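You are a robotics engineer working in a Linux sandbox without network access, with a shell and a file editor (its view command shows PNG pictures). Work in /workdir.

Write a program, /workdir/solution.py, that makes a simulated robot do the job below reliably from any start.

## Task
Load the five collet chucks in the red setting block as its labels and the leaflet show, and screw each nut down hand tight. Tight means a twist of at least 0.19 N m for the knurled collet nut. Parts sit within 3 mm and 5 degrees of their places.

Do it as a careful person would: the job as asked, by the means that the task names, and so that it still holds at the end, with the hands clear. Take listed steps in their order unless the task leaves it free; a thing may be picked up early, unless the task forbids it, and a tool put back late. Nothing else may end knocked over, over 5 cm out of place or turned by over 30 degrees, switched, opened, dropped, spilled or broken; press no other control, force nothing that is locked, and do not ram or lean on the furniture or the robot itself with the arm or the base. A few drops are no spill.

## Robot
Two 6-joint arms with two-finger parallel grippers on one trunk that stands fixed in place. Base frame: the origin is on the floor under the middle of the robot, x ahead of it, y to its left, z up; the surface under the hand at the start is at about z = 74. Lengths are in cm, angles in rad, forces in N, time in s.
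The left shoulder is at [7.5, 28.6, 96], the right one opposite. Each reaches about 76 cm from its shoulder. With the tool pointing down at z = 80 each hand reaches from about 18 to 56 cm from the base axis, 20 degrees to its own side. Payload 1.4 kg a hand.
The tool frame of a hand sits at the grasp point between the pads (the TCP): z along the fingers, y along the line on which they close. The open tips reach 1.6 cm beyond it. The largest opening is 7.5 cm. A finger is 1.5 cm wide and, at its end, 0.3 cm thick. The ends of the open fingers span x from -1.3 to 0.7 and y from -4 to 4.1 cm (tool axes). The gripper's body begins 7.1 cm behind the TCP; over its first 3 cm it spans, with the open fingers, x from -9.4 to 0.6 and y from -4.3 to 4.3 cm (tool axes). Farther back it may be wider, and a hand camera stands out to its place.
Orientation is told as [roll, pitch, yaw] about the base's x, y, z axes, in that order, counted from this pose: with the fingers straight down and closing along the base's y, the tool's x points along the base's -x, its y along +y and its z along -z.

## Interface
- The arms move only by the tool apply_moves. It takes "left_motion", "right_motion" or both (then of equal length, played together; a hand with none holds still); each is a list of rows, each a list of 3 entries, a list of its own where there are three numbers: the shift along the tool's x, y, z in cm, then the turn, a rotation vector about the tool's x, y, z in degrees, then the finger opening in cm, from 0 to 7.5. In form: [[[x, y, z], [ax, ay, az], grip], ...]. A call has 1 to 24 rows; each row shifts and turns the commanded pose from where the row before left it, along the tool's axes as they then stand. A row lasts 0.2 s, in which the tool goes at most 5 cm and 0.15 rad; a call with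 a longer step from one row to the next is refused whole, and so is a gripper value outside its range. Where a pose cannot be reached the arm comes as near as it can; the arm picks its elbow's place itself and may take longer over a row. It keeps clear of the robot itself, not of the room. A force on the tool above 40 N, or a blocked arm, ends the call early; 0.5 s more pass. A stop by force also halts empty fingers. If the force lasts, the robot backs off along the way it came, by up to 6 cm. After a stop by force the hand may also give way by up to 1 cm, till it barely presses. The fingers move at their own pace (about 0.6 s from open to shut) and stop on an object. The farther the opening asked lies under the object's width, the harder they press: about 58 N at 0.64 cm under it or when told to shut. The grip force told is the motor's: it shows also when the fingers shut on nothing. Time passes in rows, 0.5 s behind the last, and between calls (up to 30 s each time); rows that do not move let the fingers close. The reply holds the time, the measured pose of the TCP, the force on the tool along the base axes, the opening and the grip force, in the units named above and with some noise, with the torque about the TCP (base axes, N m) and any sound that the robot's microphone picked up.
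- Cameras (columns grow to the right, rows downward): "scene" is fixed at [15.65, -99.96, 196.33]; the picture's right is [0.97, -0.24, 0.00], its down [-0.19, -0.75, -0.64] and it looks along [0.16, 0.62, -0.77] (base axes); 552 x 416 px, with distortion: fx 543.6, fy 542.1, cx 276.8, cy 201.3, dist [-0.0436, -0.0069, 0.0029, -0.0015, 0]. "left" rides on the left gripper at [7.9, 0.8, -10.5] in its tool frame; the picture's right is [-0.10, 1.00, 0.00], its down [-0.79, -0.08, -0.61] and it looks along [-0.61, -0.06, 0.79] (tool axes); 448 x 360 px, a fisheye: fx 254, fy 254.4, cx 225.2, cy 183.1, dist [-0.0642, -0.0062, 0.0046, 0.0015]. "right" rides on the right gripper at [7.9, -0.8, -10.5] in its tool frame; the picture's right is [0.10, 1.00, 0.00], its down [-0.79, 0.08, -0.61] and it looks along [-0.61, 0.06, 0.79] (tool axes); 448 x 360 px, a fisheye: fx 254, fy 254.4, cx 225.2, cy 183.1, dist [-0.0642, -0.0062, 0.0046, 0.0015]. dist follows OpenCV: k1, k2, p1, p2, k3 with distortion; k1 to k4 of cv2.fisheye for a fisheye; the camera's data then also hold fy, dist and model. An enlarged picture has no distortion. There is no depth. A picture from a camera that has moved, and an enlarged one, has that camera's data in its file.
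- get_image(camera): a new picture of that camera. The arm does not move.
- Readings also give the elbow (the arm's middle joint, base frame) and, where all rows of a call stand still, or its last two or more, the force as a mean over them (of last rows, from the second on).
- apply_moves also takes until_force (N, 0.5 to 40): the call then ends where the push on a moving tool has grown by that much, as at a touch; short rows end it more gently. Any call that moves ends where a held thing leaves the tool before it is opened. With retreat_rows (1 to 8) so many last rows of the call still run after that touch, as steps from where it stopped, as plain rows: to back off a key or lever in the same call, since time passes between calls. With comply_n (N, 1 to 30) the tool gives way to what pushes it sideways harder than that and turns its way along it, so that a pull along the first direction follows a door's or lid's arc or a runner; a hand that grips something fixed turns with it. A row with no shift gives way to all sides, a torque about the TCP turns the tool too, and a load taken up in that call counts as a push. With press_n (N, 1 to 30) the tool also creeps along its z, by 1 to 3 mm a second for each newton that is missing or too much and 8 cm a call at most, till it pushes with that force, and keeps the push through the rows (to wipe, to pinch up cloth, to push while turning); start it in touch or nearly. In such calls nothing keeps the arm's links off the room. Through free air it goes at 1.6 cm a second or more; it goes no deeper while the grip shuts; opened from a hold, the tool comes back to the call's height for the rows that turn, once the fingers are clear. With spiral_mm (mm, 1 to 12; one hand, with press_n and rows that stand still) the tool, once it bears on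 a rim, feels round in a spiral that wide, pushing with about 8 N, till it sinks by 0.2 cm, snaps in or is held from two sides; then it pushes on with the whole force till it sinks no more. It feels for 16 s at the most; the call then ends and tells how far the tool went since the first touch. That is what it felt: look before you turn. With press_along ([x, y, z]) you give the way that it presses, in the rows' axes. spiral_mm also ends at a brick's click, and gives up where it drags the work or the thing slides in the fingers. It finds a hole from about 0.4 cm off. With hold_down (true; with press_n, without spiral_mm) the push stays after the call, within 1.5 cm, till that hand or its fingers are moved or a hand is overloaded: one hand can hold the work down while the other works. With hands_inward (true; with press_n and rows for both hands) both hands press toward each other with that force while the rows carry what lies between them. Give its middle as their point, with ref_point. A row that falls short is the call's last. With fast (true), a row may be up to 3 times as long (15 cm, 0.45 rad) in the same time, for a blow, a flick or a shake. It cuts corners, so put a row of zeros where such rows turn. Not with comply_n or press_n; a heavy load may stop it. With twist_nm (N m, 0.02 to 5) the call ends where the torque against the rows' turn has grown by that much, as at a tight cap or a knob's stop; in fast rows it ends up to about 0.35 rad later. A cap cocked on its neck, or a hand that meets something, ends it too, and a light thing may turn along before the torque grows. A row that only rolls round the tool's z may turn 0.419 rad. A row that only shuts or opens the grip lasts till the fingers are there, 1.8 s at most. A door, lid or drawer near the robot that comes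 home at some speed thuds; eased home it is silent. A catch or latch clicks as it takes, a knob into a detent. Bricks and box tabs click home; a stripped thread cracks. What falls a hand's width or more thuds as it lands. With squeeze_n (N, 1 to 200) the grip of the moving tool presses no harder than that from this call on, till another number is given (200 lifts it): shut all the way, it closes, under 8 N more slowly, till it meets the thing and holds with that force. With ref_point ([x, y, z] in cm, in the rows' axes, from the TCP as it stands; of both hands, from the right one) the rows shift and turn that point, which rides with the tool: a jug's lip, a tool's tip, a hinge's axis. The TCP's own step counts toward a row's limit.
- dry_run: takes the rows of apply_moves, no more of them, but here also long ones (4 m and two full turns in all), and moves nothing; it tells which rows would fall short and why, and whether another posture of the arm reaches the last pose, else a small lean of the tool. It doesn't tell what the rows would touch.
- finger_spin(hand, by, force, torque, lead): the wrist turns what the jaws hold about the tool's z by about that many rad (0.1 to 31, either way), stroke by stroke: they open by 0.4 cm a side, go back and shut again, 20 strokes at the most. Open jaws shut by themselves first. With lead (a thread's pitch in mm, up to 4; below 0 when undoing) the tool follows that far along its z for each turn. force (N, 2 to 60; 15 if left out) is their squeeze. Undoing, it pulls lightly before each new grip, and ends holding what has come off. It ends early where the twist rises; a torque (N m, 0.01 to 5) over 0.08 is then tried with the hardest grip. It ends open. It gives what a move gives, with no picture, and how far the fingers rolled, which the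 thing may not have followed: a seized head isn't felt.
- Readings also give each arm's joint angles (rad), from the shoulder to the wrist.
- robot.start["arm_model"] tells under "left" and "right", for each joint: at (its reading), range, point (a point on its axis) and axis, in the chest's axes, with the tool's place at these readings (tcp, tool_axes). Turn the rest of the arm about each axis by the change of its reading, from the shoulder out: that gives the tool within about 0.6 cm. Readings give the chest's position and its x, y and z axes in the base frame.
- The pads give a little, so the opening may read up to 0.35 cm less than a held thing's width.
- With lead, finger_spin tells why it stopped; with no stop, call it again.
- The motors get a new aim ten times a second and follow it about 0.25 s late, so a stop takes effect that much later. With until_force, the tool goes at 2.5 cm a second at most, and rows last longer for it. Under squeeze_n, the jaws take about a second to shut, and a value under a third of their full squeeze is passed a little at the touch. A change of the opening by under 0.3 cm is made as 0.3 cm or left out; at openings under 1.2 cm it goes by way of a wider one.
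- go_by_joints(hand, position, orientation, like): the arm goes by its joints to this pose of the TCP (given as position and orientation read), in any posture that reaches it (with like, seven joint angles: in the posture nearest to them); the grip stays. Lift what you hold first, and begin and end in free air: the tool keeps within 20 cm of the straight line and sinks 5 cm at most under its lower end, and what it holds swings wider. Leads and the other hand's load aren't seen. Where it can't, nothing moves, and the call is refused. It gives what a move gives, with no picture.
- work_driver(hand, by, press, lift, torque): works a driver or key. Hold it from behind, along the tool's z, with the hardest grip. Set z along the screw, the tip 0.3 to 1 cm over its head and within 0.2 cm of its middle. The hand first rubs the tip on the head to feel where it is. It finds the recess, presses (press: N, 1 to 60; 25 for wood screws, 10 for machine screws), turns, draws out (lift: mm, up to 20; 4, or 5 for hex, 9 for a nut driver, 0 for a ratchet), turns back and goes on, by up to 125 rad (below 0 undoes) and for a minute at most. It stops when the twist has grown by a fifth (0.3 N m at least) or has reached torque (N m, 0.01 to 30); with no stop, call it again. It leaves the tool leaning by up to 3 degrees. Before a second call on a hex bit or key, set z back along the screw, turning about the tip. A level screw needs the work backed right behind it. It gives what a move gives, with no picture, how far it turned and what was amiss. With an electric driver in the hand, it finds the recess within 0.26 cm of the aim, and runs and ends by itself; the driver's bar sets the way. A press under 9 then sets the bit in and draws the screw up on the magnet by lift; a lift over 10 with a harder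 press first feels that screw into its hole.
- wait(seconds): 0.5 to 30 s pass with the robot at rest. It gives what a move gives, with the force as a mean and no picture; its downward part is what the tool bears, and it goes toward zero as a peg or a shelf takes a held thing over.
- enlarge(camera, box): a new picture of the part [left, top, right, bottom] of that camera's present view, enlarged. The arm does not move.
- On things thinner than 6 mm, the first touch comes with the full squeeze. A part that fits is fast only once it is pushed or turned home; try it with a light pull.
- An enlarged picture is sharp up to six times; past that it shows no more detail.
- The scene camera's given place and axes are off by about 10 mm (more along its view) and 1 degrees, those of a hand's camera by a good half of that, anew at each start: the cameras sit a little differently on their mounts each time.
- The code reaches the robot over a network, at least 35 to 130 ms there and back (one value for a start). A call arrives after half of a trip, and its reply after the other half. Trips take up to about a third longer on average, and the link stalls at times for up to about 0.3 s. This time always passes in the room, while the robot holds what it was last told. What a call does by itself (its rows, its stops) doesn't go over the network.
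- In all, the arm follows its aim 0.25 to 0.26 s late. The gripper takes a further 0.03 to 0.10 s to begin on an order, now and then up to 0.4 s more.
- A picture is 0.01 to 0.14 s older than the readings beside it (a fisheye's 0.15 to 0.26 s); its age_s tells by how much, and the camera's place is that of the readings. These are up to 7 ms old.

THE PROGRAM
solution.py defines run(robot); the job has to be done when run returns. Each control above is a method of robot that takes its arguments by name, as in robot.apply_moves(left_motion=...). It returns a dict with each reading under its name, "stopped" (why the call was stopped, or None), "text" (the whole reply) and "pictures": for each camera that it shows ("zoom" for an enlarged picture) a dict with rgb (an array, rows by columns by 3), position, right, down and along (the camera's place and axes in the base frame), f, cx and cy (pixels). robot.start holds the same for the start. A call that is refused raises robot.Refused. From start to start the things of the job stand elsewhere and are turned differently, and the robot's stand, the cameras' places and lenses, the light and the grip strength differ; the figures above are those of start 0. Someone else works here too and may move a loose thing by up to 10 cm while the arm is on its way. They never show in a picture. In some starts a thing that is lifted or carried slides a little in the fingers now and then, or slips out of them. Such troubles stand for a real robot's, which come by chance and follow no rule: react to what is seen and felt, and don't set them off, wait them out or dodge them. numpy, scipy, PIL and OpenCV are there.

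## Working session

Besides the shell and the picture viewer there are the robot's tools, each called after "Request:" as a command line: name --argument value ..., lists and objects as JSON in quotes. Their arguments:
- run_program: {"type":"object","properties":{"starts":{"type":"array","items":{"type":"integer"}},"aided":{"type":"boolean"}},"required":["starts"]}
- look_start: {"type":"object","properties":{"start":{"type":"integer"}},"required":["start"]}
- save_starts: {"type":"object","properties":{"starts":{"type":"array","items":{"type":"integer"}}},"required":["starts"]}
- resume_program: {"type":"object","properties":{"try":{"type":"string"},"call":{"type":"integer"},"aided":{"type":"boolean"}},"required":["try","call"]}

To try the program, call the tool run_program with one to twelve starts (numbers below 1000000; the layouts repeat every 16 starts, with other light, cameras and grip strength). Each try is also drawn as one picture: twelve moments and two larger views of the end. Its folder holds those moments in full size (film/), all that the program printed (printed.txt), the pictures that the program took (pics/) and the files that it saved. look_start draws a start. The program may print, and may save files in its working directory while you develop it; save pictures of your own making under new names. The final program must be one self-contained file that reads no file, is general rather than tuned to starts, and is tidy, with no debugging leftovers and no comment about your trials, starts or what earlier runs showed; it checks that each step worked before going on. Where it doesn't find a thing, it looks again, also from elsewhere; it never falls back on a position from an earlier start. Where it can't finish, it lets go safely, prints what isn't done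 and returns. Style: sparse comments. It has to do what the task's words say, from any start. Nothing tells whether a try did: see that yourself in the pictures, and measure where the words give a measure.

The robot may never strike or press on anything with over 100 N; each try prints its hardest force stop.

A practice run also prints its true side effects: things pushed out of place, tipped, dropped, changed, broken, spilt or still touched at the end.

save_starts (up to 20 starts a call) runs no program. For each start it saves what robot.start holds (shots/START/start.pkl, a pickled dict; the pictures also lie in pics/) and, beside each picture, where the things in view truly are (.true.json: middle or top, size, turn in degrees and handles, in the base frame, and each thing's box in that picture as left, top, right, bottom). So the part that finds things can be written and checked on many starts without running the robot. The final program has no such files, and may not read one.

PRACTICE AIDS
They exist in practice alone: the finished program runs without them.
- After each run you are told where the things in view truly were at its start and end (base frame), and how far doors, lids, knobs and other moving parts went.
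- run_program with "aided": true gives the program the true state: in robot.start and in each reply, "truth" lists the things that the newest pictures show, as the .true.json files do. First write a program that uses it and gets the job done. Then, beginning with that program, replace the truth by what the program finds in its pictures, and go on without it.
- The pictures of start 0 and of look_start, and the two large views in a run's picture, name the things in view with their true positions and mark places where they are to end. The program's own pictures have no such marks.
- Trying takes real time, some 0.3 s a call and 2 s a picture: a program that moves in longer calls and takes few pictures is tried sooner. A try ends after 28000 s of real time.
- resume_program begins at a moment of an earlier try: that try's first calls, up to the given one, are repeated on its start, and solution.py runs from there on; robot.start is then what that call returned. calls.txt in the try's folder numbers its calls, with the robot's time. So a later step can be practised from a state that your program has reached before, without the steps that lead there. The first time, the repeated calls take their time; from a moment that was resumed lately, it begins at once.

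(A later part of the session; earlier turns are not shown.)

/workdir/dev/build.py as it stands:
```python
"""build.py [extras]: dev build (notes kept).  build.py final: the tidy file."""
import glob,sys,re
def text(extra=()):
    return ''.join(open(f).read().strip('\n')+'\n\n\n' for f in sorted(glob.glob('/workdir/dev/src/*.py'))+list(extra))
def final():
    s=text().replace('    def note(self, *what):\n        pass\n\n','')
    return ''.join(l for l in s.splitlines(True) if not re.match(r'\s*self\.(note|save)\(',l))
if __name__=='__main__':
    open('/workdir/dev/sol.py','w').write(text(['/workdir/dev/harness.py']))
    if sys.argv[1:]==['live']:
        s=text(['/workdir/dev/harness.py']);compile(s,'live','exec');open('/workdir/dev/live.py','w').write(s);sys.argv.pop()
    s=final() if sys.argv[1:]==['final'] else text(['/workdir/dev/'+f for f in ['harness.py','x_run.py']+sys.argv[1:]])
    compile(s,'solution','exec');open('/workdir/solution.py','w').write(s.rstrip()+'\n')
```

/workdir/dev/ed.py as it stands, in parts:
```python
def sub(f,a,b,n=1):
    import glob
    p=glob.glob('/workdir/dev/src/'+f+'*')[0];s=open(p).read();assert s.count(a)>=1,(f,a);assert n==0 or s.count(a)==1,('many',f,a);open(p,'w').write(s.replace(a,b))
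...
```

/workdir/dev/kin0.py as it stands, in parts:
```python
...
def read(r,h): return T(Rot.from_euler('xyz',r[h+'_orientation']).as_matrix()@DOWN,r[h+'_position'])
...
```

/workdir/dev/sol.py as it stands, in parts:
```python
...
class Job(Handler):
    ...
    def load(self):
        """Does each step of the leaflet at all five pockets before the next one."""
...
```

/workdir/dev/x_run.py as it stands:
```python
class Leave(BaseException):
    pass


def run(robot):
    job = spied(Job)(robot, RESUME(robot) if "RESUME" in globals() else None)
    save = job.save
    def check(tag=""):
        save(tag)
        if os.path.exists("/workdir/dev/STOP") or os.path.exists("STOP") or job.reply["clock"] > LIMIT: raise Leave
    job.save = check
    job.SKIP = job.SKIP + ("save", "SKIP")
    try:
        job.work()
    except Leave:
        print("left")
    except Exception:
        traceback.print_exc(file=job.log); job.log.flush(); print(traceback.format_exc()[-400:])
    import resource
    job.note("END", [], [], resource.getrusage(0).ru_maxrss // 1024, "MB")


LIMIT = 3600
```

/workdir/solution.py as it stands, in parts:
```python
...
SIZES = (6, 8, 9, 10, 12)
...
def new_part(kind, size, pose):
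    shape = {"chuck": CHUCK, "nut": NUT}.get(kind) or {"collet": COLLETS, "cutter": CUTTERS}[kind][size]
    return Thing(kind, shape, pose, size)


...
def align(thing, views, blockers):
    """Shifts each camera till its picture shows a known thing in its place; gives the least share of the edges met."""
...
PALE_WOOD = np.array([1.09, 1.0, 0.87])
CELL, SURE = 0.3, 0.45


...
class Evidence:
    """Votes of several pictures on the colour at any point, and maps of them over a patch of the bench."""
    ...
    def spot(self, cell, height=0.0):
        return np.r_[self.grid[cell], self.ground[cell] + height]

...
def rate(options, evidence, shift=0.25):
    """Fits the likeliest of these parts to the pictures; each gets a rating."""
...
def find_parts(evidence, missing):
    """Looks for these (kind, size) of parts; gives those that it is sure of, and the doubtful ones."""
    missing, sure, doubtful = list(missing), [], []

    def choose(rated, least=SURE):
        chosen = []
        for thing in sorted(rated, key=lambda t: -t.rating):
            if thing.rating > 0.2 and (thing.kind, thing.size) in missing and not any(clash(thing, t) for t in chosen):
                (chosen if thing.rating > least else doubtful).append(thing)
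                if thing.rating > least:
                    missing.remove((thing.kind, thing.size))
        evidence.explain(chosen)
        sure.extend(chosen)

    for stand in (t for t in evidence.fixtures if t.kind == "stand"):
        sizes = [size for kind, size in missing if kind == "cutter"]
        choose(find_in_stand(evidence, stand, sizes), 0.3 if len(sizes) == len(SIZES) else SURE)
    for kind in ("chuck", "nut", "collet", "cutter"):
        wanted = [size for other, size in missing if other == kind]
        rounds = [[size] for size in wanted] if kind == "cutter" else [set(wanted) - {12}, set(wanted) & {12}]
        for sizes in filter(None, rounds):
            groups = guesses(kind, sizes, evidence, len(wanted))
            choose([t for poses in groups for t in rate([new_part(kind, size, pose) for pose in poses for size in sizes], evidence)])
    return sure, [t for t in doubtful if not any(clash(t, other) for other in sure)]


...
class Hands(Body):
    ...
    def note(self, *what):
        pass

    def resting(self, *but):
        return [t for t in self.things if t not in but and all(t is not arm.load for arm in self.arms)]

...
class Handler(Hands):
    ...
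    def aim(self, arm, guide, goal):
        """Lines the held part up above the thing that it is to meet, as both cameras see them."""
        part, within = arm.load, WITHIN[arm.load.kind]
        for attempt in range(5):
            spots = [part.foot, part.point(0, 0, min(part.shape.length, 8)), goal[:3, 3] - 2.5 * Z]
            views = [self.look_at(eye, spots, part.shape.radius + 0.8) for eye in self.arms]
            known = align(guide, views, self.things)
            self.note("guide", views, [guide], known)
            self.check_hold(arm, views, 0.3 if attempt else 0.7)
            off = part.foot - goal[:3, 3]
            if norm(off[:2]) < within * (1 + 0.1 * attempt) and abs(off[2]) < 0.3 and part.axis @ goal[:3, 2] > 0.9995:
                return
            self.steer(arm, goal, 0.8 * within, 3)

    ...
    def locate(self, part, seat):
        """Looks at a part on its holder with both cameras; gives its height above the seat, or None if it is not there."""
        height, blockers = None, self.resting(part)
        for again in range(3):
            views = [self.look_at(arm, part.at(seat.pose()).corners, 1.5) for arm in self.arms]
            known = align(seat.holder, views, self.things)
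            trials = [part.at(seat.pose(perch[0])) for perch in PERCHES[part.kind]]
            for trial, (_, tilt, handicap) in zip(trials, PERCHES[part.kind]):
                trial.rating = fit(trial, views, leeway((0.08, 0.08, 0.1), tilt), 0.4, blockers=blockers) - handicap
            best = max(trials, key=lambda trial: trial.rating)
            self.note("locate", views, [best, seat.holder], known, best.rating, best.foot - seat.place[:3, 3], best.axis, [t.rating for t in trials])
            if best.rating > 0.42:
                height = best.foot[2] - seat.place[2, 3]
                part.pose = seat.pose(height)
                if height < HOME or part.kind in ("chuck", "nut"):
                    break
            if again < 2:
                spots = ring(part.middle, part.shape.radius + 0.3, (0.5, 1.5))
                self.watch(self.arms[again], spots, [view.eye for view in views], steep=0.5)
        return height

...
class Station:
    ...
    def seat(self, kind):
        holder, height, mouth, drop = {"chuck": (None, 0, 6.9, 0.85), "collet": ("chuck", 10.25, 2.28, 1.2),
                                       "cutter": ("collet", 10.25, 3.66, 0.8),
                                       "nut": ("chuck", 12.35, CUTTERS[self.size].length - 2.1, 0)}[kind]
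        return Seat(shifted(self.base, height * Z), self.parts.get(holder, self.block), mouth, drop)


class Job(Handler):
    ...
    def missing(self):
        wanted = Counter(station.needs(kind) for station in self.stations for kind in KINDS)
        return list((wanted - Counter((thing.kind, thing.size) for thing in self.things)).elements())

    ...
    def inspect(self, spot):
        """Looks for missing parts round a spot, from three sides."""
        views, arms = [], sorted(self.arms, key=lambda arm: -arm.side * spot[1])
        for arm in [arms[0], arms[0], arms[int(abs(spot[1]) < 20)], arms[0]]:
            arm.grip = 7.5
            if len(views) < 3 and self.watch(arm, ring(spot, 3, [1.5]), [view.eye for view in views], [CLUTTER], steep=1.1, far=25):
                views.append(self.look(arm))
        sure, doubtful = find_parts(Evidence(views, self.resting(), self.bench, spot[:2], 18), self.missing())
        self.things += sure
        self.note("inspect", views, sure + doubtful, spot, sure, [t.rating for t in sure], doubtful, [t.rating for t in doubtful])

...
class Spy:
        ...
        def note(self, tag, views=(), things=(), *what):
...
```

```bash
cd /workdir/dev; cat src/50_body.py src/60_survey.py src/65_hands.py src/45_plan.py
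```

```text
# ---------------------------------------------------------------- moving and looking

WIDE = (76, 0, 374, 230)


class Body:
    """The robot's controls, in terms of true poses."""

    def __init__(self, robot):
        self.robot, self.reply = robot, robot.start
        self.arms = [Arm(name, robot.start) for name in ("left", "right")]
        self.lens = {arm: robot.start["pictures"][arm.name] for arm in self.arms}

    def other(self, arm):
        return self.arms[arm is self.arms[0]]

    def take(self, reply):
        self.reply = reply
        for arm in self.arms:
            arm.read = arm.pose_in(reply)
            arm.follow(arm.joints_read(arm.read))
            arm.width = reply[arm.name + "_width"]
        return reply

    def wait(self, seconds=0.5):
        return self.take(self.robot.wait(seconds=seconds))

    @staticmethod
    def paced(arm, way, speed, weight, fresh, count=None):
        """Commands and likely readings, one a row, along a list of true joint angles; it starts and ends gently."""
        q = np.vstack([arm.true_joints()] + list(way))
        q = np.vstack([np.linspace(a, b, 8, endpoint=False) for a, b in zip(q[:-1], q[1:])] + [q[-1:]])
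        aims, readings = arm.commands(q, arm.weight if weight is None else weight, fresh)
        tools = arm.forward(aims)
        along = np.r_[0, np.cumsum(row_lengths(tools[:-1], tools[1:]) / np.repeat(np.broadcast_to(speed, len(way)), 8) + 1e-7)]
        count = count or int(np.ceil(along[-1] + (1.5 if along[-1] > 0.5 else 0)))
        steps = np.ones(count)
        steps[[0, -1]] = 0.4 if count > 2 else 1
        at = np.cumsum(steps) / steps.sum() * along[-1]
        rows = np.stack([np.interp(at, along, column) for column in np.hstack([aims, readings]).T], -1)
        return rows[:, :6], rows[:, 6:]

    def drive(self, ways, speed=0.95, weight=None, fresh=False, **options):
        """Runs the arms through lists of true joint angles; gives the reason if it was stopped."""
        count = max(len(self.paced(arm, way, speed, weight, fresh)[0]) for arm, way in ways.items())
        aims, readings = {}, {}
        for arm, way in ways.items():
            aims[arm], readings[arm] = self.paced(arm, way, speed, weight, fresh, count)
            arm.weight = arm.weight if weight is None else weight
        for part in (slice(first, first + 24) for first in range(0, count, 24)):
            rows = {}
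            for arm, q in aims.items():
                poses, arm.aim = arm.forward(np.vstack([arm.aim, q[part]])), q[part][-1]
                rows[arm.name + "_motion"] = [[m[:3, 3].tolist(), np.degrees(turn_vector(m[:3, :3])).tolist(), arm.grip]
                                              for m in inverse(poses[:-1]) @ poses[1:]]
            reply = self.robot.apply_moves(**rows, **options)
            stopped = reply["stopped"] or "out of reach" in reply["text"] and "out of reach"
            for arm in readings if not stopped else ():
                for q in readings[arm][part][:-2]:
                    arm.follow(q)
            self.take(reply)
            if stopped:
                for arm in aims:
                    arm.weight = max(arm.weight, 0.0)
                    arm.assume_free()
                return stopped
        return None

    def set_grip(self, arm, width, **options):
        arm.grip = float(np.clip(width, 0, 7.5))
        return self.take(self.robot.apply_moves(**{arm.name + "_motion": [[[0, 0, 0], [0, 0, 0], arm.grip]]}, **options))

    def look(self, arm, box=WIDE):
        return View(self.robot.enlarge(camera=arm.name, box=list(box))["pictures"]["zoom"], arm)

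    def look_at(self, arm, points, margin=1.0):
        """The sharpest picture that shows these points with a margin round them."""
        lens, c = self.lens[arm], carry(inverse(arm.camera()), np.reshape(points, (-1, 3)))
        flat, pad = c[:, :2] / np.maximum(c[:, 2:], 1), margin / max(c[:, 2].min(), 1)
        low, high = flat.min(0) - pad, flat.max(0) + pad
        middle, half = (low + high) / 2, max((high - low).max() / 2, 0.15)
        size = np.array(lens["rgb"].shape[1::-1])
        aim = np.clip(fisheye_pixels(lens, np.r_[middle, 1.0]), 12, size - 12)
        box = None
        for reach in np.linspace(8, 190, 92):
            box = np.r_[np.maximum(aim - reach, 0), np.minimum(aim + reach, size)]
            corners = np.array([box[[i, j]] for i in (0, 2) for j in (1, 3)])
            spans = cv2.fisheye.undistortPoints(
                corners[None], np.array([[lens["f"], 0, lens["cx"]], [0, lens["fy"], lens["cy"]], [0, 0, 1]]),
                np.asarray(lens["dist"], float))[0]
            got = np.ptp(spans, axis=0).max() / 2
            if got >= half + abs((spans.min(0) + spans.max(0)) / 2 - middle).max():
                break
        return self.look(arm, np.round(box).astype(int).tolist())


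# ---------------------------------------------------------------- survey

MIRROR = np.array([-1, 1, 1, 1, -1, -1])
SURVEY = np.array([
    [-0.59, 0.16, 1.81, 0.70, -0.57, -1.72], [-0.46, 0.44, 1.50, 1.03, 0.06, -1.73],
    [-0.49, -0.37, 1.75, 1.31, 0.54, -1.21], [-1.10, -0.11, 2.20, 1.37, 0.53, 0.20],
    [-0.54, 0.58, 1.20, 1.24, -0.23, 1.26], [-0.07, 0.05, 2.04, 0.51, 0.22, 1.25],
    [0.22, 0.17, 1.52, 1.19, 0.13, 1.90], [0.72, -0.73, 2.38, 0.89, -0.27, 1.71],
    [0.65, 0.55, 1.15, 1.14, -0.45, 1.55], [0.60, 0.27, 1.07, 1.30, -0.49, -0.01],
    [0.88, 0.00, 2.02, 1.30, -0.62, -0.18], [0.34, 0.26, 1.64, 1.19, -0.46, -1.76]])
PARK = np.array([0.55, -0.55, 2.0, 1.35, 0.0, 0.0])


def own_side(arm, q):
    return q if arm.side > 0 else q * MIRROR


# ---------------------------------------------------------------- safe moves and close looks

class Hands(Body):
    """Moves that keep clear of the things that are known."""

    def __init__(self, robot):
        super().__init__(robot)
        self.things = []

    def note(self, *what):
        pass

    def resting(self, *but):
        return [t for t in self.things if t not in but and all(t is not arm.load for arm in self.arms)]

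    def take(self, reply):
        super().take(reply)
        for arm in self.arms:
            if arm.load:
                arm.load.pose = arm.tool @ arm.hold
        return reply

    def balls(self, arm):
        more = [part_balls(arm.load, arm.hold)] if arm.load else [hand_balls(arm.grip)] * int(abs(arm.grip - arm.width) > 0.5)
        return np.vstack([hand_balls(arm.width)] + more)

    def in_the_way(self, arm):
        other = self.other(arm)
        return self.resting() + [TRUNK] + arm_things(other) + [other.load] * bool(other.load)

    def travel(self, arm, q, margin=2.5, keep_off=()):
        """Goes to these joint angles if there is a free way; with a heavy load it pauses at the top of the way."""
        found = route(arm, q, self.balls(arm), self.in_the_way(arm) + list(keep_off), margin)
        if found is None:
            return False
        arm.assume_free()
        way, speeds = found
        top = arm.forward(way)[:, 2, 3].argmax() + 1 if arm.weight else 0
        for leg in (slice(top), slice(top, None)):
            stopped = len(way[leg]) and self.drive({arm: way[leg]}, speeds[leg] * (0.55 if arm.weight else 1))
            if stopped:
                raise Trouble(stopped)
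        return True

    def park(self, arm):
        """Takes an arm out of the way; the other one goes first if it bars the way."""
        other = self.other(arm)
        for mover, margin in ((arm, 2.5), (arm, 2.5), (other, 2.5), (arm, 2.5), (other, 1.0), (arm, 1.0), (arm, 0.3)):
            if self.travel(mover, own_side(mover, PARK), margin) and mover is arm:
                return

    def apart(self, arm, q):
        return clearance(*arm_balls(arm, q, self.balls(arm)), arm_things(self.other(arm)), 4.0, 0).min()

    def go(self, arm, tool, later=()):
        """Goes to this pose of the tool; the other arm makes way if it has to, for that pose or for later ones."""
        q, wide = arm.inverse(np.array([tool, *later]))[0], 3.8 if arm.weight else 2.5
        if self.apart(arm, q) < 3.0 or not self.travel(arm, q[0], wide):
            self.park(self.other(arm))
            if self.apart(arm, q) < 1.0 or not any(self.travel(arm, q[0], margin) for margin in (wide, 2.0, 1.2, 1.2, 0.5)):
                raise Trouble("no free way")

    def slide(self, arm, pose, speed=0.2, **options):
        """A straight move of the tool."""
        q, room = arm.inverse(blend(arm.tool, pose, int(2 * row_lengths(arm.tool, pose)) + 1))
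        stopped = "out of reach" if room.min() < min(arm.room(arm.true_joints()), 0) - 0.03 else self.drive({arm: q}, speed, **options)
        if stopped:
            raise Trouble(stopped)

    def settle(self, arm, pose, within=0.12, speed=0.2, tries=3):
        """Goes to a pose and makes up for what the soft joints fall short."""
        for _ in range(tries):
            self.slide(arm, pose, speed)
            off = gap(pose, arm.tool)
            if norm(off[:3]) < within and norm(off[3:]) < within / 5:
                break

    def look(self, arm, box=WIDE):
        view, other = super().look(arm, box), self.other(arm)
        view.fingers += arm_things(other)
        return view

    def watch(self, arm, spots, unlike=(), keep_off=(), **wishes):
        """Brings an arm's camera to where it sees these spots."""
        things = self.in_the_way(arm) + list(keep_off)
        blockers = [t for t in self.in_the_way(arm) if t.distance(np.asarray(spots)).min() > 0.1]
        options = vantage(arm, spots, things, blockers, unlike, **wishes)
        for q in options:
            if norm(q - arm.true_joints()) < 1e-3 or self.travel(arm, q, keep_off=keep_off):
                self.note("watch", [], [], norm(arm.camera()[:3, 3] - np.mean(spots, axis=0)), np.degrees(np.arcsin(unit(arm.camera()[:3, 3] - np.mean(spots, axis=0))[2])))
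                return True
        self.note("NOWATCH", [], [], len(options), arm, np.mean(spots, axis=0))
        return False


# ---------------------------------------------------------------- choosing grips

STEP = np.radians(12)
SPINS = frame(about(Z, np.arange(30) * STEP))
PADS = ((-0.35, 0.2, 0.0), (-0.1, 0.85, 0.25), (0.0, 1.15, 0.9), (0.05, 1.6, 0.0))
LEAST = {False: 0.1, True: -0.25}
SPARE, BACK, HIGH_HOVER, AWKWARD = 1.2, 5.0, 2.2, 3.5
CHUCK_WEIGHT, CHUCK_CENTRE = 4.6, 7.7


@dataclass(eq=False)
class Seat:
    """Where a part goes, what holds it there, and the heights above that where it enters and where it is let go."""
    place: np.ndarray
    holder: Thing = None
    mouth: float = 0.0
    drop: float = 0.0

    def pose(self, height=0.0):
        return shifted(self.place, height * Z)


@dataclass(eq=False)
class Move:
    cost: float
    arm: Arm
    part: Thing
    seat: Seat
    grip: np.ndarray
    width: float
    height: float


def grip_places(kind, shape):
    """Heights at which a part may be gripped, each with its width there and a cost."""
    if kind == "chuck":
        return [(10.7, 2.72, 0), (11.6, 2.76, 0.6), (8.1, 4.55, 0.8), (5.6, 2.85, 1.5)]
    heights = {"collet": (2.6, 1.8, 3.1), "nut": (1.25, 1.55, 1.8)}.get(kind) or (min(5.6, shape.length - 1.9), shape.length - 1.2)
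    return [(height, 2 * shape.radius, cost) for height, cost in zip(heights, (0, 0.4, 1.2))]


def grips_at(shape, places, lean, pad, spin=0.0, slant=0.0):
    """Tool poses in a part's frame, widths, costs and heights. Pad runs from 0 (a deep grip) to 3 (by the very tips)."""
    height, width, cost = np.transpose(places)
    x, z, more = (np.interp(pad, range(len(PADS)), column) for column in np.transpose(PADS))
    rot = about(Z, spin) @ about(X, slant) @ about(Y, -lean) @ DOWN
    poses = frame(rot, np.outer(height, Z)) @ frame(pos=-np.outer(x, X) - np.outer(z, Z))
    width = width * np.cos(slant) + 2.2 * abs(np.sin(slant))
    balls = hand_balls(width + 0.5)
    free = shape.distance(carry(poses, balls[..., :3])) - balls[..., 3] + 0.05 * np.clip(1.45 - balls[..., 2], 0, 7)
    return poses, width, np.where(free.min(1) > 0.1, cost + more + 12 * np.square(slant), 2 * NEVER), height


def pads_for(part):
    """Only the very tips reach a cutter that lies on the bench."""
    return (3,) if part.kind == "cutter" and not part.upright else (0, 1, 2)


@functools.cache
def grip_table(kind, shape, pads):
    """The plain ways to grip a part."""
    rows = itertools.product(grip_places(kind, shape), np.radians(np.arange(-170, 171, 10)), pads)
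    table = grips_at(shape, *map(np.array, zip(*rows)))
    return tuple(column[table[2] < 1.6] for column in table)


def swing_costs(kind, pose, heights):
    """A lying chuck may swing in fingers that do not hold it near its centre."""
    return 1.4 * (kind == "chuck" and pose[2, 2] < 0.5) * (abs(heights - CHUCK_CENTRE) > 1)


def backed(tool, by):
    return shifted(tool, by * unit(0.6 * Z - tool[..., :3, 2]))


def tool_costs(arm, tools, widths, lift, things, least, slack=0.0):
    """How awkward it is to close the hand in these poses and lift, or the reverse. Within slack, misses are graded."""
    out = np.full(len(tools), 2 * NEVER)
    at = np.nonzero((tools[:, 2, 2] < 0.2) & (abs(tools[:, 2, 1]) < 0.45))[0]
    tool, free = tools[at], np.ones(len(at))
    stages = [(tool, SPARE), (backed(tool, BACK), SPARE), (shifted(tool, lift * Z), 0), (backed(tool, 2), SPARE), (shifted(tool, lift / 2 * Z), 0)]
    joints, rooms = arm.inverse(np.array([pose for pose, _ in stages]))
    room = rooms.min(0)
    for q, (_, spare) in zip(joints, stages):
        alive = np.nonzero((room > 0.02 - slack / 10) & (free > least - slack))[0]
        for some in np.array_split(alive, len(alive) // 500 + 1):
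            points, radii = arm_balls(arm, q[some], hand_balls(widths[at[some]] + spare))
            over_bench = (points[..., 2] - radii).min(1) - BENCH - 0.12
            free[some] = np.minimum(free[some], clearance(points, radii, things, 1.0, BENCH - 0.6))
            free[some] = np.minimum(free[some], np.where(over_bench < 0, least + over_bench, 1))
    miss = np.maximum(10 * (0.02 - room), 0) + np.maximum(least - free, 0)
    cost = 0.5 * np.arccos(np.clip(-tool[:, 2, 2], -1, 1)) ** 2 + 8 * tool[:, 2, 1] ** 2 + 3 * (1 - free) ** 2 + 40 * np.maximum(0.25 - room, 0) ** 2
    out[at] = np.where(miss > 0, NEVER + miss, cost)
    return out


def grip_costs(arm, pose, table, lift, things, tight=False):
    """The costs of each grip of a table at each spin, for a part in this pose."""
    tools = (pose @ SPINS @ table[0][:, None]).reshape(-1, 4, 4)
    return tool_costs(arm, tools, np.repeat(table[1], len(SPINS)), lift, things, LEAST[tight]).reshape(-1, len(SPINS))


def tight_grips(arm, part, lift, things):
    """The best grips on a part in a tight spot that a random search finds; small parts may be gripped aslant."""
    places, most = np.array(grip_places(part.kind, part.shape)), 0.33 * (part.kind in ("collet", "nut"))
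    low, high = np.array([-2.97, min(pads_for(part)), -4, -most]), np.array([2.97, max(pads_for(part)), 4, most])
    which, values = RNG.integers(len(places), size=8000), RNG.uniform(low, high, (8000, 4))
    for spread, keep in ((0.04, 60), (0.02, 40), (0.01, 24), (0.005, 16), (0, 12)):
        chunks = [grips_at(part.shape, places[which[i:i + 1000]], *values[i:i + 1000].T) for i in range(0, len(which), 1000)]
        table = [np.concatenate(column) for column in zip(*chunks)]
        costs, fits = table[2] + swing_costs(part.kind, part.pose, table[3]), table[2] < NEVER
        costs[fits] += tool_costs(arm, part.pose @ table[0][fits], table[1][fits], lift, things, LEAST[True], 1.5)
        costs = np.where(costs > NEVER, costs - 0.9 * table[2] * fits, costs)
        best = np.argsort(costs)[:keep]
        steps = RNG.normal(0, spread, (20, keep, 4)) * [1, 4, 1, 3] * (high - low)
        steps[0] = 0
        which, values = np.tile(which[best], 20), np.clip(values[best] + steps, low, high).reshape(-1, 4)
    return tuple(column[best] for column in table)


def lift_for(part, things):
    """How far a part has to rise to come free of what it stands in or on."""
    if not part.upright:
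        return 2.0
    heights = np.arange(0, 10, 0.25)
    line = part.foot + np.outer(heights, Z)
    held = np.any([thing.distance(line) < min(part.shape.radius, 1.0) + 0.06 for thing in things], axis=0)
    return max(2.0, heights[held].max(initial=0) + 1.1)


class Planner:
    """Weighs ways to move parts among things that stand still. Whim varies the choice after a failure."""

    def __init__(self, arms, things, bench, whim=0.0):
        self.arms, self.things, self.bench, self.whim, self.known = arms, things + [TRUNK], bench, whim, {}

    def others(self, part):
        return [thing for thing in self.things if thing is not part]

    def table(self, arm, part, tight):
        if tight and (arm, part) not in self.known:
            self.known[arm, part] = tight_grips(arm, part, lift_for(part, self.others(part)), self.others(part))
        return self.known[arm, part] if tight else grip_table(part.kind, part.shape, pads_for(part))

    def costs(self, arm, part, pose, lift, tight=False):
        key = arm, part if tight else part.shape, pose.tobytes(), lift
            costs = grip_costs(arm, pose, self.table(arm, part, tight), lift, self.others(part), tight)
            self.known[key] = costs + self.whim * (RNG.random((len(costs), 1)) + RNG.random(len(SPINS)) + RNG.random())

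    def takes(self, arm, part, tight=False, pose=None):
        pose, lift = (part.pose, lift_for(part, self.others(part))) if pose is None else (pose, 2.0)
        _, _, costs, heights = self.table(arm, part, tight)
        return self.costs(arm, part, pose, lift, tight) + (costs + swing_costs(part.kind, pose, heights))[:, None]

    def least_take(self, part, tight=False):
        return min(self.takes(arm, part, tight).min() for arm in self.arms)

    def move(self, part, seat, tight=False, pose=None):
        """The least awkward way to bring a part straight to a seat."""
        moves, lift = [], seat.mouth - seat.drop + HIGH_HOVER if seat.holder else 2.0
        for arm in self.arms:
            grips, widths, _, heights = self.table(arm, part, tight)
            take = self.takes(arm, part, tight, pose)
            total = take.min(1)
            if total.min() < NEVER:
                total = total + self.costs(arm, part, seat.pose(seat.drop), lift, tight).min(1)
            best = total.argmin()
            moves.append(Move(total[best], arm, part, seat, SPINS[take[best].argmin()] @ grips[best], widths[best], heights[best]))
        return min(moves, key=lambda move: move.cost)

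    def rests(self, part, count):
        """Free places on the bench where a part could be put down."""
        others, seats = self.others(part), []
        for _ in range(400):
            spot = np.r_[RNG.uniform(24, 54), RNG.normal(0.7 * part.middle[1], 16), BENCH]
            flat = part.kind in ("chuck", "cutter") or (part.axis[2] < 0.5 and len(seats) % 2)
            yaw = RNG.normal(np.pi, 1.0)
            pose = lying(part.shape, spot + part.shape.radius * Z, yaw) if flat else frame(pos=spot)
            balls = part_balls(part, pose)
            if beyond(self.bench, spot) < (-7 if flat else -4) and clearance(balls[:, :3], balls[:, 3], others, 3.0, 0) > 2.0:
                seats.append(Seat(pose))
                if len(seats) == count:
                    break
        return seats

    def relay(self, part, seats, tight=False):
        """The best move to a place on the bench from which a part can go on to one of these seats."""
        best = None
        for tried, rest in enumerate(self.rests(part, 36) if self.least_take(part, tight) < NEVER else ()):
            move = self.move(part, rest, tight)
            if move.cost < NEVER:
                move.cost += min(20, *(self.move(part, seat, pose=rest.place).cost for seat in seats))
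                best = move if best is None or move.cost < best.cost else best
            if best and best.cost < self.least_take(part, tight) + 1.2 + 0.2 * tried:
                break
        return best

    def turn(self, part, angle):
        """The best grip for turning a seated part by up to this angle; gives the move and the angle of one stroke."""
        grips, widths, grip_cost, heights = grip_table(part.kind, part.shape, pads_for(part))
        options, sign = [], int(np.sign(angle))
        for arm in self.arms:
            worst = costs = self.costs(arm, part, part.pose, 0.3) + grip_cost[:, None]
            for steps in range(1, int(np.ceil(abs(angle) / STEP)) + 1):
                worst = np.maximum(worst, np.roll(costs, -sign * steps, 1))
                grip, spin = np.unravel_index(worst.argmin(), worst.shape)
                stroke = min(steps * STEP, abs(angle))
                move = Move(worst[grip, spin] + 2 * abs(angle) / stroke, arm, part, None, SPINS[spin] @ grips[grip], widths[grip], heights[grip])
                options.append((move, sign * stroke))
        return min(options, key=lambda option: option[0].cost)
```

```bash
cd /workdir/dev; cat /tmp/p1.txt /tmp/p2.txt; python3 - <<'E'
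import pickle,numpy as np
out={}
for k in (0,1): out.update(pickle.load(open(f'/tmp/fb_b_{k}.pkl','rb')))
for kind in ('chuck','nut','collet','cutter'):
    r=np.sort([t[4] for v in out.values() for t in v[0] if t[0]==kind])
    print(kind,len(r),r[:12].round(2))
    r=np.sort([t[4] for v in out.values() for t in v[1] if t[0]==kind])[::-1]
    print('  doubtful',len(r),r[:12].round(2))
E
```

```text
025_start100 004 [47.5  10.01 76.  ] OLD (chuck@[48.1  5.8 75.9]) (0.77) NEW chuck0@[48.1  5.8 75.9]:0.77
025_start101 003 [39.34  5.66 76.  ] OLD (chuck@[39.1  8.3 76.2]) (0.81) NEW chuck0@[39.1  8.3 76.2]:0.81
025_start104 006 [62.3  7.8 75.5] OLD () () NEW chuck0@[44.4 20.  75.9]:0.48
025_start104 021 [62.02 51.61 76.  ] OLD (chuck@[62.3 51.4 75.7]) (0.67) NEW chuck0@[62.3 51.4 75.7]:0.68
025_start106 211 [ 36.46 -46.59  76.  ] OLD (nut@[ 33.1 -41.   75.2]) (0.77) NEW nut0@[ 33.1 -41.   75.2]:0.78
025_start107 088 [ 49.64 -37.04  76.  ] OLD (collet10@[ 48.9 -42.1  75. ]) (0.62) NEW collet10@[ 48.9 -42.1  75. ]:0.62
025_start107 174 [26.96 -5.25 76.  ] OLD (nut@[29.  -4.1 75.1]) (0.85) NEW nut0@[29.  -4.1 75.1]:0.85
025_start107 211 [31.77 -8.62 76.  ] OLD (nut@[ 25.2 -12.8  75.1]) (0.60) NEW nut0@[ 25.2 -12.8  75.1]:0.60
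025_start108 057 [39.02  3.4  76.  ] OLD (chuck@[36.6 -4.9 76. ]) (0.80) NEW chuck0@[36.6 -4.9 76. ]:0.80
025_start99 001 [26.69 31.2  76.13] OLD () () NEW chuck0@[26.9 31.8 75.9]:0.59
025_start99 021 [58.98 19.82 76.  ] OLD (chuck@[55.  22.  75.8]) (0.73) NEW chuck0@[55.  22.  75.8]:0.74
025_start99 046 [44.96  8.64 76.  ] OLD (chuck@[45.6  7.9 76.2]) (0.71) NEW chuck0@[45.6  7.9 76.2]:0.71
024_start32 038 [52.02 20.93 76.  ] OLD (chuck@[53.4 21.5 75.8]) (0.81) NEW chuck0@[53.4 21.5 75.8]:0.81
024_start32 186 [ 36.47 -17.04  76.  ] OLD (nut@[ 32.8 -11.   75.1]) (0.84) NEW nut0@[ 32.8 -11.   75.1]:0.84
024_start50 085 [45.66 -5.76 76.  ] OLD (collet8@[42.7 -7.8 76. ]) (0.73) NEW collet8@[42.7 -7.8 76. ]:0.73
024_start54 162 [ 56.28 -17.73  76.  ] OLD (cutter12@[43.6 -3.  74.6]) (0.79) NEW cutter12@[43.6 -3.  74.6]:0.79
024_start58 302 [42.17 -8.64 76.  ] OLD (nut@[39.7 -1.7 75.1]) (0.75) NEW nut0@[39.7 -1.7 75.1]:0.75
024_start79 233 [44.17 -1.53 76.  ] OLD (nut@[49.7 -1.1 75.2]) (0.75) NEW nut0@[49.7 -1.1 75.2]:0.75
024_start88 035 [42.26 59.9  76.  ] OLD (chuck@[42.  62.2 75.9]) (0.80) NEW chuck0@[42.  62.2 76. ]:0.81
024_start88 061 [40.09 19.53 76.  ] OLD (chuck@[37.6 18.9 76. ]) (0.64) NEW chuck0@[37.6 18.9 76. ]:0.66
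024_start88 266 [50.54 19.7  76.  ] OLD (nut@[48.3 22.  75. ]) (0.71) NEW nut0@[48.3 22.  75. ]:0.71
025_start100 001 [51.64 20.1  75.91] OLD (chuck@[50.8 24.1 76.1]) (0.80) NEW chuck0@[50.8 24.1 76. ]:0.80
025_start100 050 [43.11 54.81 76.  ] OLD (chuck@[50.1 58.4 76.1]) (0.68) NEW chuck0@[50.2 58.4 76.1]:0.69
025_start104 040 [40.35 21.18 76.  ] OLD () () NEW chuck0@[40.1 20.8 76.1]:0.53
025_start107 040 [27.35  0.91 76.  ] OLD (chuck@[29.8  3.9 75.8]) (0.63) NEW chuck0@[29.8  3.9 75.8]:0.63
025_start107 160 [ 25.11 -12.78  76.  ] OLD (nut@[26.2 -8.3 75.2]) (0.78) NEW nut0@[26.2 -8.3 75.2]:0.79
025_start107 177 [29.01 -3.86 76.  ] OLD (nut@[28.1 -3.9 75. ]) (0.65) NEW nut0@[28.1 -3.9 75. ]:0.65
025_start108 052 [57.92 42.07 76.  ] OLD (chuck@[65.8 40.9 76. ]) (0.79) NEW chuck0@[65.8 40.9 76. ]:0.79
025_start108 098 [42.77 -5.84 76.  ] OLD (collet6@[48.3 -9.2 75.1]) (0.78) NEW collet6@[48.3 -9.2 75.1]:0.75
025_start111 047 [41.4  14.47 76.  ] OLD (chuck@[37.1  9.4 76.1]) (0.72) NEW chuck0@[37.1  9.4 76.1]:0.72
025_start99 022 [26.87 31.03 76.11] OLD (chuck@[27.2 31.9 75.9]) (0.46) NEW chuck0@[27.  31.6 76. ]:0.73
025_start99 050 [47.58  9.21 76.  ] OLD (chuck@[46.   8.3 75.9]) (0.47) NEW chuck0@[46.1  8.1 75.9]:0.54
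024_start32 099 [ 55.38 -29.19  76.  ] OLD (collet8@[ 58.7 -28.7  75. ]) (0.68) NEW collet8@[ 58.6 -28.7  75. ]:0.68
024_start50 072 [47.52 50.99 76.  ] OLD (chuck@[50.5 53.4 75.7]) (0.84) NEW chuck0@[50.5 53.5 75.7]:0.84
024_start52 183 [ 62.63 -36.14  76.  ] OLD (nut@[ 62.8 -39.   75.2]) (0.87) NEW nut0@[ 62.8 -39.   75.2]:0.87
024_start55 001 [38.61 11.14 75.86] OLD (chuck@[38.  10.1 75.8]) (0.72) NEW chuck0@[38.  10.1 75.7]:0.72
024_start61 025 [32.87 11.3  76.  ] OLD (chuck@[31.2  6.4 75.9]) (0.64) NEW chuck0@[31.1  6.4 75.9]:0.63
024_start79 115 [ 36.87 -30.32  76.  ] OLD (collet6@[ 36.7 -30.5  75.7] collet12@[ 45.9 -47.8  75.8]) (0.57 0.57) NEW collet6@[ 36.7 -30.5  75.7]:0.57 collet12@[ 45.9 -47.8  75.8]:0.57
024_start88 003 [44.9 24.9 75.5] OLD () () NEW nut0@[43.6 24.2 75.2]:0.84
024_start88 005 [ 72.2 -12.9  75.5] OLD (nut@[ 63.6 -29.1  75.7]) (0.46) NEW nut0@[ 63.6 -29.1  75.7]:0.46
024_start88 056 [59.89 31.9  76.  ] OLD (chuck@[59.8 31.6 76.1]) (0.82) NEW chuck0@[59.8 31.6 76. ]:0.82
chuck 240 [0.5  0.63 0.66 0.66 0.66 0.66 0.66 0.67 0.67 0.67 0.68 0.68]
  doubtful 0 []
nut 240 [0.5  0.66 0.67 0.69 0.69 0.71 0.71 0.72 0.72 0.72 0.72 0.72]
  doubtful 0 []
collet 238 [0.47 0.47 0.48 0.49 0.49 0.5  0.53 0.54 0.54 0.54 0.55 0.55]
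  doubtful 0 []
cutter 240 [0.38 0.39 0.44 0.47 0.47 0.48 0.48 0.49 0.49 0.49 0.49 0.5 ]
  doubtful 0 []
```

```bash
cd /workdir/dev; cat ed.py; cat > q10.py <<'E'
from ed import *
sub('40','CELL, SURE = 0.3, 0.45\n','SURE = {"chuck": 0.5, "collet": 0.45, "cutter": 0.45, "nut": 0.5}\nCELL = 0.3\n')
sub('40','def choose(rated, least=SURE):','def choose(rated, least):')
sub('40','0.3 if len(sizes) == len(SIZES) else SURE)','0.3 if len(sizes) == len(SIZES) else SURE["cutter"])')
sub('40','''            choose([t for poses in groups for t in rate([new_part(kind, size, pose) for pose in poses for size in sizes], evidence)])''',
'''            options = ([new_part(kind, size, pose) for pose in poses for size in sizes] for poses in groups)
            choose([thing for group in options for thing in rate(group, evidence)], SURE[kind])''')
sub('70','''            known = align(guide, views, self.things)
            self.note("guide", views, [guide], known)''','''            align(guide, views, self.things)
            self.note("guide", views, [guide])''')
sub('70','''            known = align(seat.holder, views, self.things)
''','''            align(seat.holder, views, self.things)
''')
sub('70','self.note("locate", views, [best, seat.holder], known, ','self.note("locate", views, [best, seat.holder], 0, ')
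sub('80','''        sure, doubtful = find_parts(Evidence(views, self.resting(), self.bench, spot[:2], 18), self.missing())
        self.things += sure
        self.note("inspect", views, sure + doubtful, spot, sure, [t.rating for t in sure], doubtful, [t.rating for t in doubtful])''',
'''        sure = find_parts(Evidence(views, self.resting(), self.bench, spot[:2], 18), self.missing())[0]
        self.things += sure
        self.note("inspect", views, sure, spot, sure, [t.rating for t in sure], [], [])''')
E
python3 q10.py; python3 build.py final
cat > unused.py <<'E'
import ast,sys,re
src=open('/workdir/solution.py').read();t=ast.parse(src)
names=[n for n in ast.walk(t) if isinstance(n,ast.Name)]
loads={n.id for n in names if isinstance(n.ctx,ast.Load)}
attrs={n.attr for n in ast.walk(t) if isinstance(n,ast.Attribute) and isinstance(n.ctx,ast.Load)}
for n in t.body:
    if isinstance(n,(ast.Import,ast.ImportFrom)):
        for a in n.names:
            if (a.asname or a.name).split('.')[0] not in loads: print('import',a.name)
    if isinstance(n,(ast.FunctionDef,ast.ClassDef)) and n.name not in loads: print('top',n.name)
    if isinstance(n,ast.Assign):
        for x in ast.walk(n):
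            if isinstance(x,ast.Name) and isinstance(x.ctx,ast.Store) and x.id not in loads: print('const',x.id)
    if isinstance(n,ast.ClassDef):
        for m in n.body:
            if isinstance(m,ast.FunctionDef) and m.name not in attrs and not m.name.startswith('__'): print('method',n.name,m.name)
for n in ast.walk(t):
    if isinstance(n,ast.Attribute) and isinstance(n.ctx,ast.Store) and n.attr not in attrs: print('attr',n.attr,n.lineno)
    if isinstance(n,ast.FunctionDef):
        ld={x.id for x in ast.walk(n) if isinstance(x,ast.Name) and isinstance(x.ctx,ast.Load)}
        for x in ast.walk(n):
            if isinstance(x,ast.Name) and isinstance(x.ctx,ast.Store) and x.id not in ld and x.id!='_': print('local',n.name,x.id,x.lineno)
        for a in n.args.args:
            if a.arg not in ld and a.arg!='self': print('arg',n.name,a.arg)
print(len(src.splitlines()),'lines; longest',max(map(len,src.splitlines())), 'over140',sum(len(l)>140 for l in src.splitlines()))
print([l.strip() for l in src.splitlines() if '#' in l and '-----' not in l])
print([l.strip() for l in src.splitlines() if 'print(' in l or 'open(' in l or 'truth' in l])
E
python3 unused.py
```

```text
def sub(f,a,b,n=1):
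    import glob
    p=glob.glob('/workdir/dev/src/'+f+'*')[0];s=open(p).read();assert s.count(a)>=1,(f,a);assert n==0 or s.count(a)==1,('many',f,a);open(p,'w').write(s.replace(a,b))
def redo(f,name,new):
    """replace a whole def (top-level or method) by name"""
    import glob,re
    p=glob.glob('/workdir/dev/src/'+f+'*')[0];s=open(p).read()
    m=re.search(r'^( *)def %s\(.*?\n(?=\n*(?:\1\S|\S|\Z))'%name,s,re.S|re.M);assert m,name
    open(p,'w').write(s[:m.start()]+new.strip('\n')+'\n'*bool(new.strip())+s[m.end():])
method View rays
const _
attr reply 1703
attr reply 1695
2552 lines; longest 152 over140 9
['# Straight edges of the bench and the fixtures look like thin parts.', '# Heights at which a part may sit on its holder, each with its likely tilt and a handicap.', '# The bench swings a drooping chuck back to how it was taken.']
['print("While clearing the hands:", trouble)', 'print("Stopped:", trouble)', 'print("Not done: " + (", ".join(undone) or "the whole job") if undone or not self.stations else "All five chucks are loaded and tight.")']
```

```bash
cd /workdir/dev; cat harness.py x_run.py; grep -n "\.rays(\|\.reply" *.py src/*.py | grep -v "^sol.py" | cut -c1-160
```

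```text
import pickle, time, os, traceback
np.set_printoptions(precision=2, suppress=True, linewidth=220)


class Spy:
    def __init__(self, robot, log):
        self._r, self._log, self.start, self.Refused, self.n = robot, log, robot.start, robot.Refused, 0

    def __getattr__(self, name):
        def call(**kw):
            r = getattr(self._r, name)(**kw)
            self.n += 1
            if name != 'enlarge':
                with open('moves.pkl', 'ab') as f: pickle.dump((self.n, name, kw, {k: v for k, v in r.items() if k not in ('pictures', 'truth')}), f)
            if r.get("stopped"):
                print("  call", self.n, name, {k: v for k, v in kw.items() if "motion" not in k and k not in ("press_along", "ref_point")}, "->", r.get("stopped"), file=self._log, flush=True)
            if "sound" in r["text"]:
                print("  SOUND", self.n, r["text"][r["text"].index("sound"):][:120].replace("\n", " "), file=self._log, flush=True)
            return r
        return call


def fmt(x):
    if isinstance(x, (float, np.floating)): return "%.2f" % x
    if isinstance(x, Thing): return "%s%s@%s" % (x.kind, x.size or "", x.middle.round(1))
    if isinstance(x, Arm): return x.name
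    if isinstance(x, (list, tuple)): return "(" + " ".join(map(fmt, x)) + ")"
    return str(x)


SHAPES = dict(block=BLOCK, rack=RACK, stand=STAND, strip=STRIP, leaflet=LEAFLET, chuck=CHUCK, nut=NUT, **{"collet%d" % z: COLLETS[z] for z in SIZES}, **{"cutter%d" % z: CUTTERS[z] for z in SIZES})
SHAPES.update(fl=FINGERS[1], fr=FINGERS[-1], hand=HAND, **{"link%d" % i: s for i, s in enumerate(LINKS)})


def flat(o, memo):
    """Plain containers only, so that any later version of the code can load it."""
    if id(o) in memo: return memo[id(o)]
    if o is TRUNK or o is CLUTTER: return None
    if isinstance(o, Shape):
        return {"__shape": [k for k, v in SHAPES.items() if v is o][0]}
    if type(o).__name__ in ("Arm", "View", "Thing", "Seat", "Move", "Station"):
        memo[id(o)] = d = {"__cls": type(o).__name__}
        d["v"] = {k: flat(v, memo) for k, v in vars(o).items()}
        return d
    if isinstance(o, dict): return {"__dict": [(flat(k, memo), flat(v, memo)) for k, v in o.items()]}
    if isinstance(o, (list, tuple, set)): return type(o)(flat(v, memo) for v in o) if not isinstance(o, set) else {"__set": [flat(v, memo) for v in o]}
    return o


def unflat(o, memo):
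    if isinstance(o, dict):
        if id(o) in memo: return memo[id(o)]
        if "__shape" in o: return SHAPES[o["__shape"]]
        if "__set" in o: return {unflat(v, memo) for v in o["__set"]}
        if "__dict" in o: return {unflat(k, memo): unflat(v, memo) for k, v in o["__dict"]}
        memo[id(o)] = x = object.__new__(globals()[o["__cls"]])
        vars(x).update({k: unflat(v, memo) for k, v in o["v"].items()})
        return x
    if isinstance(o, (list, tuple)): return type(o)(unflat(v, memo) for v in o)
    return o


def overlay(v, things, blockers=(), sc=1):
    im = (255 * (v.rgb / 255.) ** 0.7).astype(np.uint8)
    if sc != 1: im = cv2.resize(im, None, fx=sc, fy=sc, interpolation=cv2.INTER_CUBIC)
    for t, col in zip(things, itertools.cycle([(255, 0, 255), (0, 255, 0), (0, 200, 255)])):
        if not len(t.shape.rims) + len(t.shape.lines): continue
        for u in Probes(t, v, t.middle, list(blockers), 130).uv:
            cv2.circle(im, tuple(np.int32((u * sc + (sc - 1) / 2) * 16)), 12, col, -1, cv2.LINE_AA, 4)
    return im


def spied(cls):
    class Dev(cls):
        SKIP = ("robot", "log", "reply", "t0", "evidence", "shot", "c0", "mishaps")

        def __init__(self, robot, resume=None):
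            self.log, self.t0, self.shot, self.c0 = open("log.txt", "a"), time.time(), 0, time.process_time()
            if resume is None:
                super().__init__(Spy(robot, self.log))
            else:
                self.robot, self.reply, self.mishaps = Spy(robot, self.log), robot.start, (Trouble, robot.Refused, ValueError, cv2.error)
                n, state = pickle.load(open(resume, "rb"))
                vars(self).update(unflat(state, {}))
                self.robot.n = n
                self.take(robot.wait(seconds=0.5)); self.robot.n += 1

        def note(self, tag, views=(), things=(), *what):
            name = ""
            if len(views):
                self.shot += 1
                name = "n%03d_%s" % (self.shot, tag)
                ims = [overlay(v, things, getattr(self, "things", [])) for v in views]
                cv2.imwrite(name + ".jpg", np.hstack(ims)[..., ::-1], [cv2.IMWRITE_JPEG_QUALITY, 88])
                pickle.dump(flat((list(views), list(things), list(self.things)), {}), open(name + ".pkl", "wb"))
            print("[%d t%.0f r%.0f c%.0f]" % (self.robot.n, self.reply["clock"], time.time() - self.t0, time.process_time() - self.c0), name or tag, *map(fmt, what), file=self.log, flush=True)

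        def save(self, tag=""):
            pickle.dump((self.robot.n, flat({k: v for k, v in vars(self).items() if k not in self.SKIP}, {})), open("state%04d.pkl" % self.robot.n, "wb"))
            self.note("SAVED " + tag)

        def feel(self, arm):
            return np.array(self.reply.get(arm.name + "_mean force", self.reply[arm.name + "_ft_force"])), np.array(self.reply[arm.name + "_torque"])
    return Dev
class Leave(BaseException):
    pass


def run(robot):
    job = spied(Job)(robot, RESUME(robot) if "RESUME" in globals() else None)
    save = job.save
    def check(tag=""):
        save(tag)
        if os.path.exists("/workdir/dev/STOP") or os.path.exists("STOP") or job.reply["clock"] > LIMIT: raise Leave
    job.save = check
    job.SKIP = job.SKIP + ("save", "SKIP")
    try:
        job.work()
    except Leave:
        print("left")
    except Exception:
        traceback.print_exc(file=job.log); job.log.flush(); print(traceback.format_exc()[-400:])
    import resource
    job.note("END", [], [], resource.getrusage(0).ru_maxrss // 1024, "MB")


LIMIT = 3600
harness.py:82:                self.robot, self.reply, self.mishaps = Spy(robot, self.log), robot.start, (Trouble, robot.Refused, ValueError, cv2.error)
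harness.py:96:            print("[%d t%.0f r%.0f c%.0f]" % (self.robot.n, self.reply["clock"], time.time() - self.t0, time.process_time() - self.c0), name or ta
harness.py:103:            return np.array(self.reply.get(arm.name + "_mean force", self.reply[arm.name + "_ft_force"])), np.array(self.reply[arm.name + "_torqu
mock.py:23:    def wait(s,seconds):s.t+=seconds;return s.reply()
mock.py:43:        s.t+=.2*n+.6;return s.reply(stopped)
mock.py:45:        s.t+=.15;r=s.reply();a=[a for a in s.job.arms if a.name==camera][0];c=a.pose_in(r)@s.mount[camera];s.pics+=1
util.py:87:    r=v.rays(uv);return v.eye+r*((z-v.eye[2])/r[...,2])[...,None]
x_data.py:13:    print('survey',b.reply['clock'],time.time()-t0)
x_run.py:10:        if os.path.exists("/workdir/dev/STOP") or os.path.exists("STOP") or job.reply["clock"] > LIMIT: raise Leave
src/50_body.py:10:        self.robot, self.reply = robot, robot.start
src/50_body.py:18:        self.reply = reply
```

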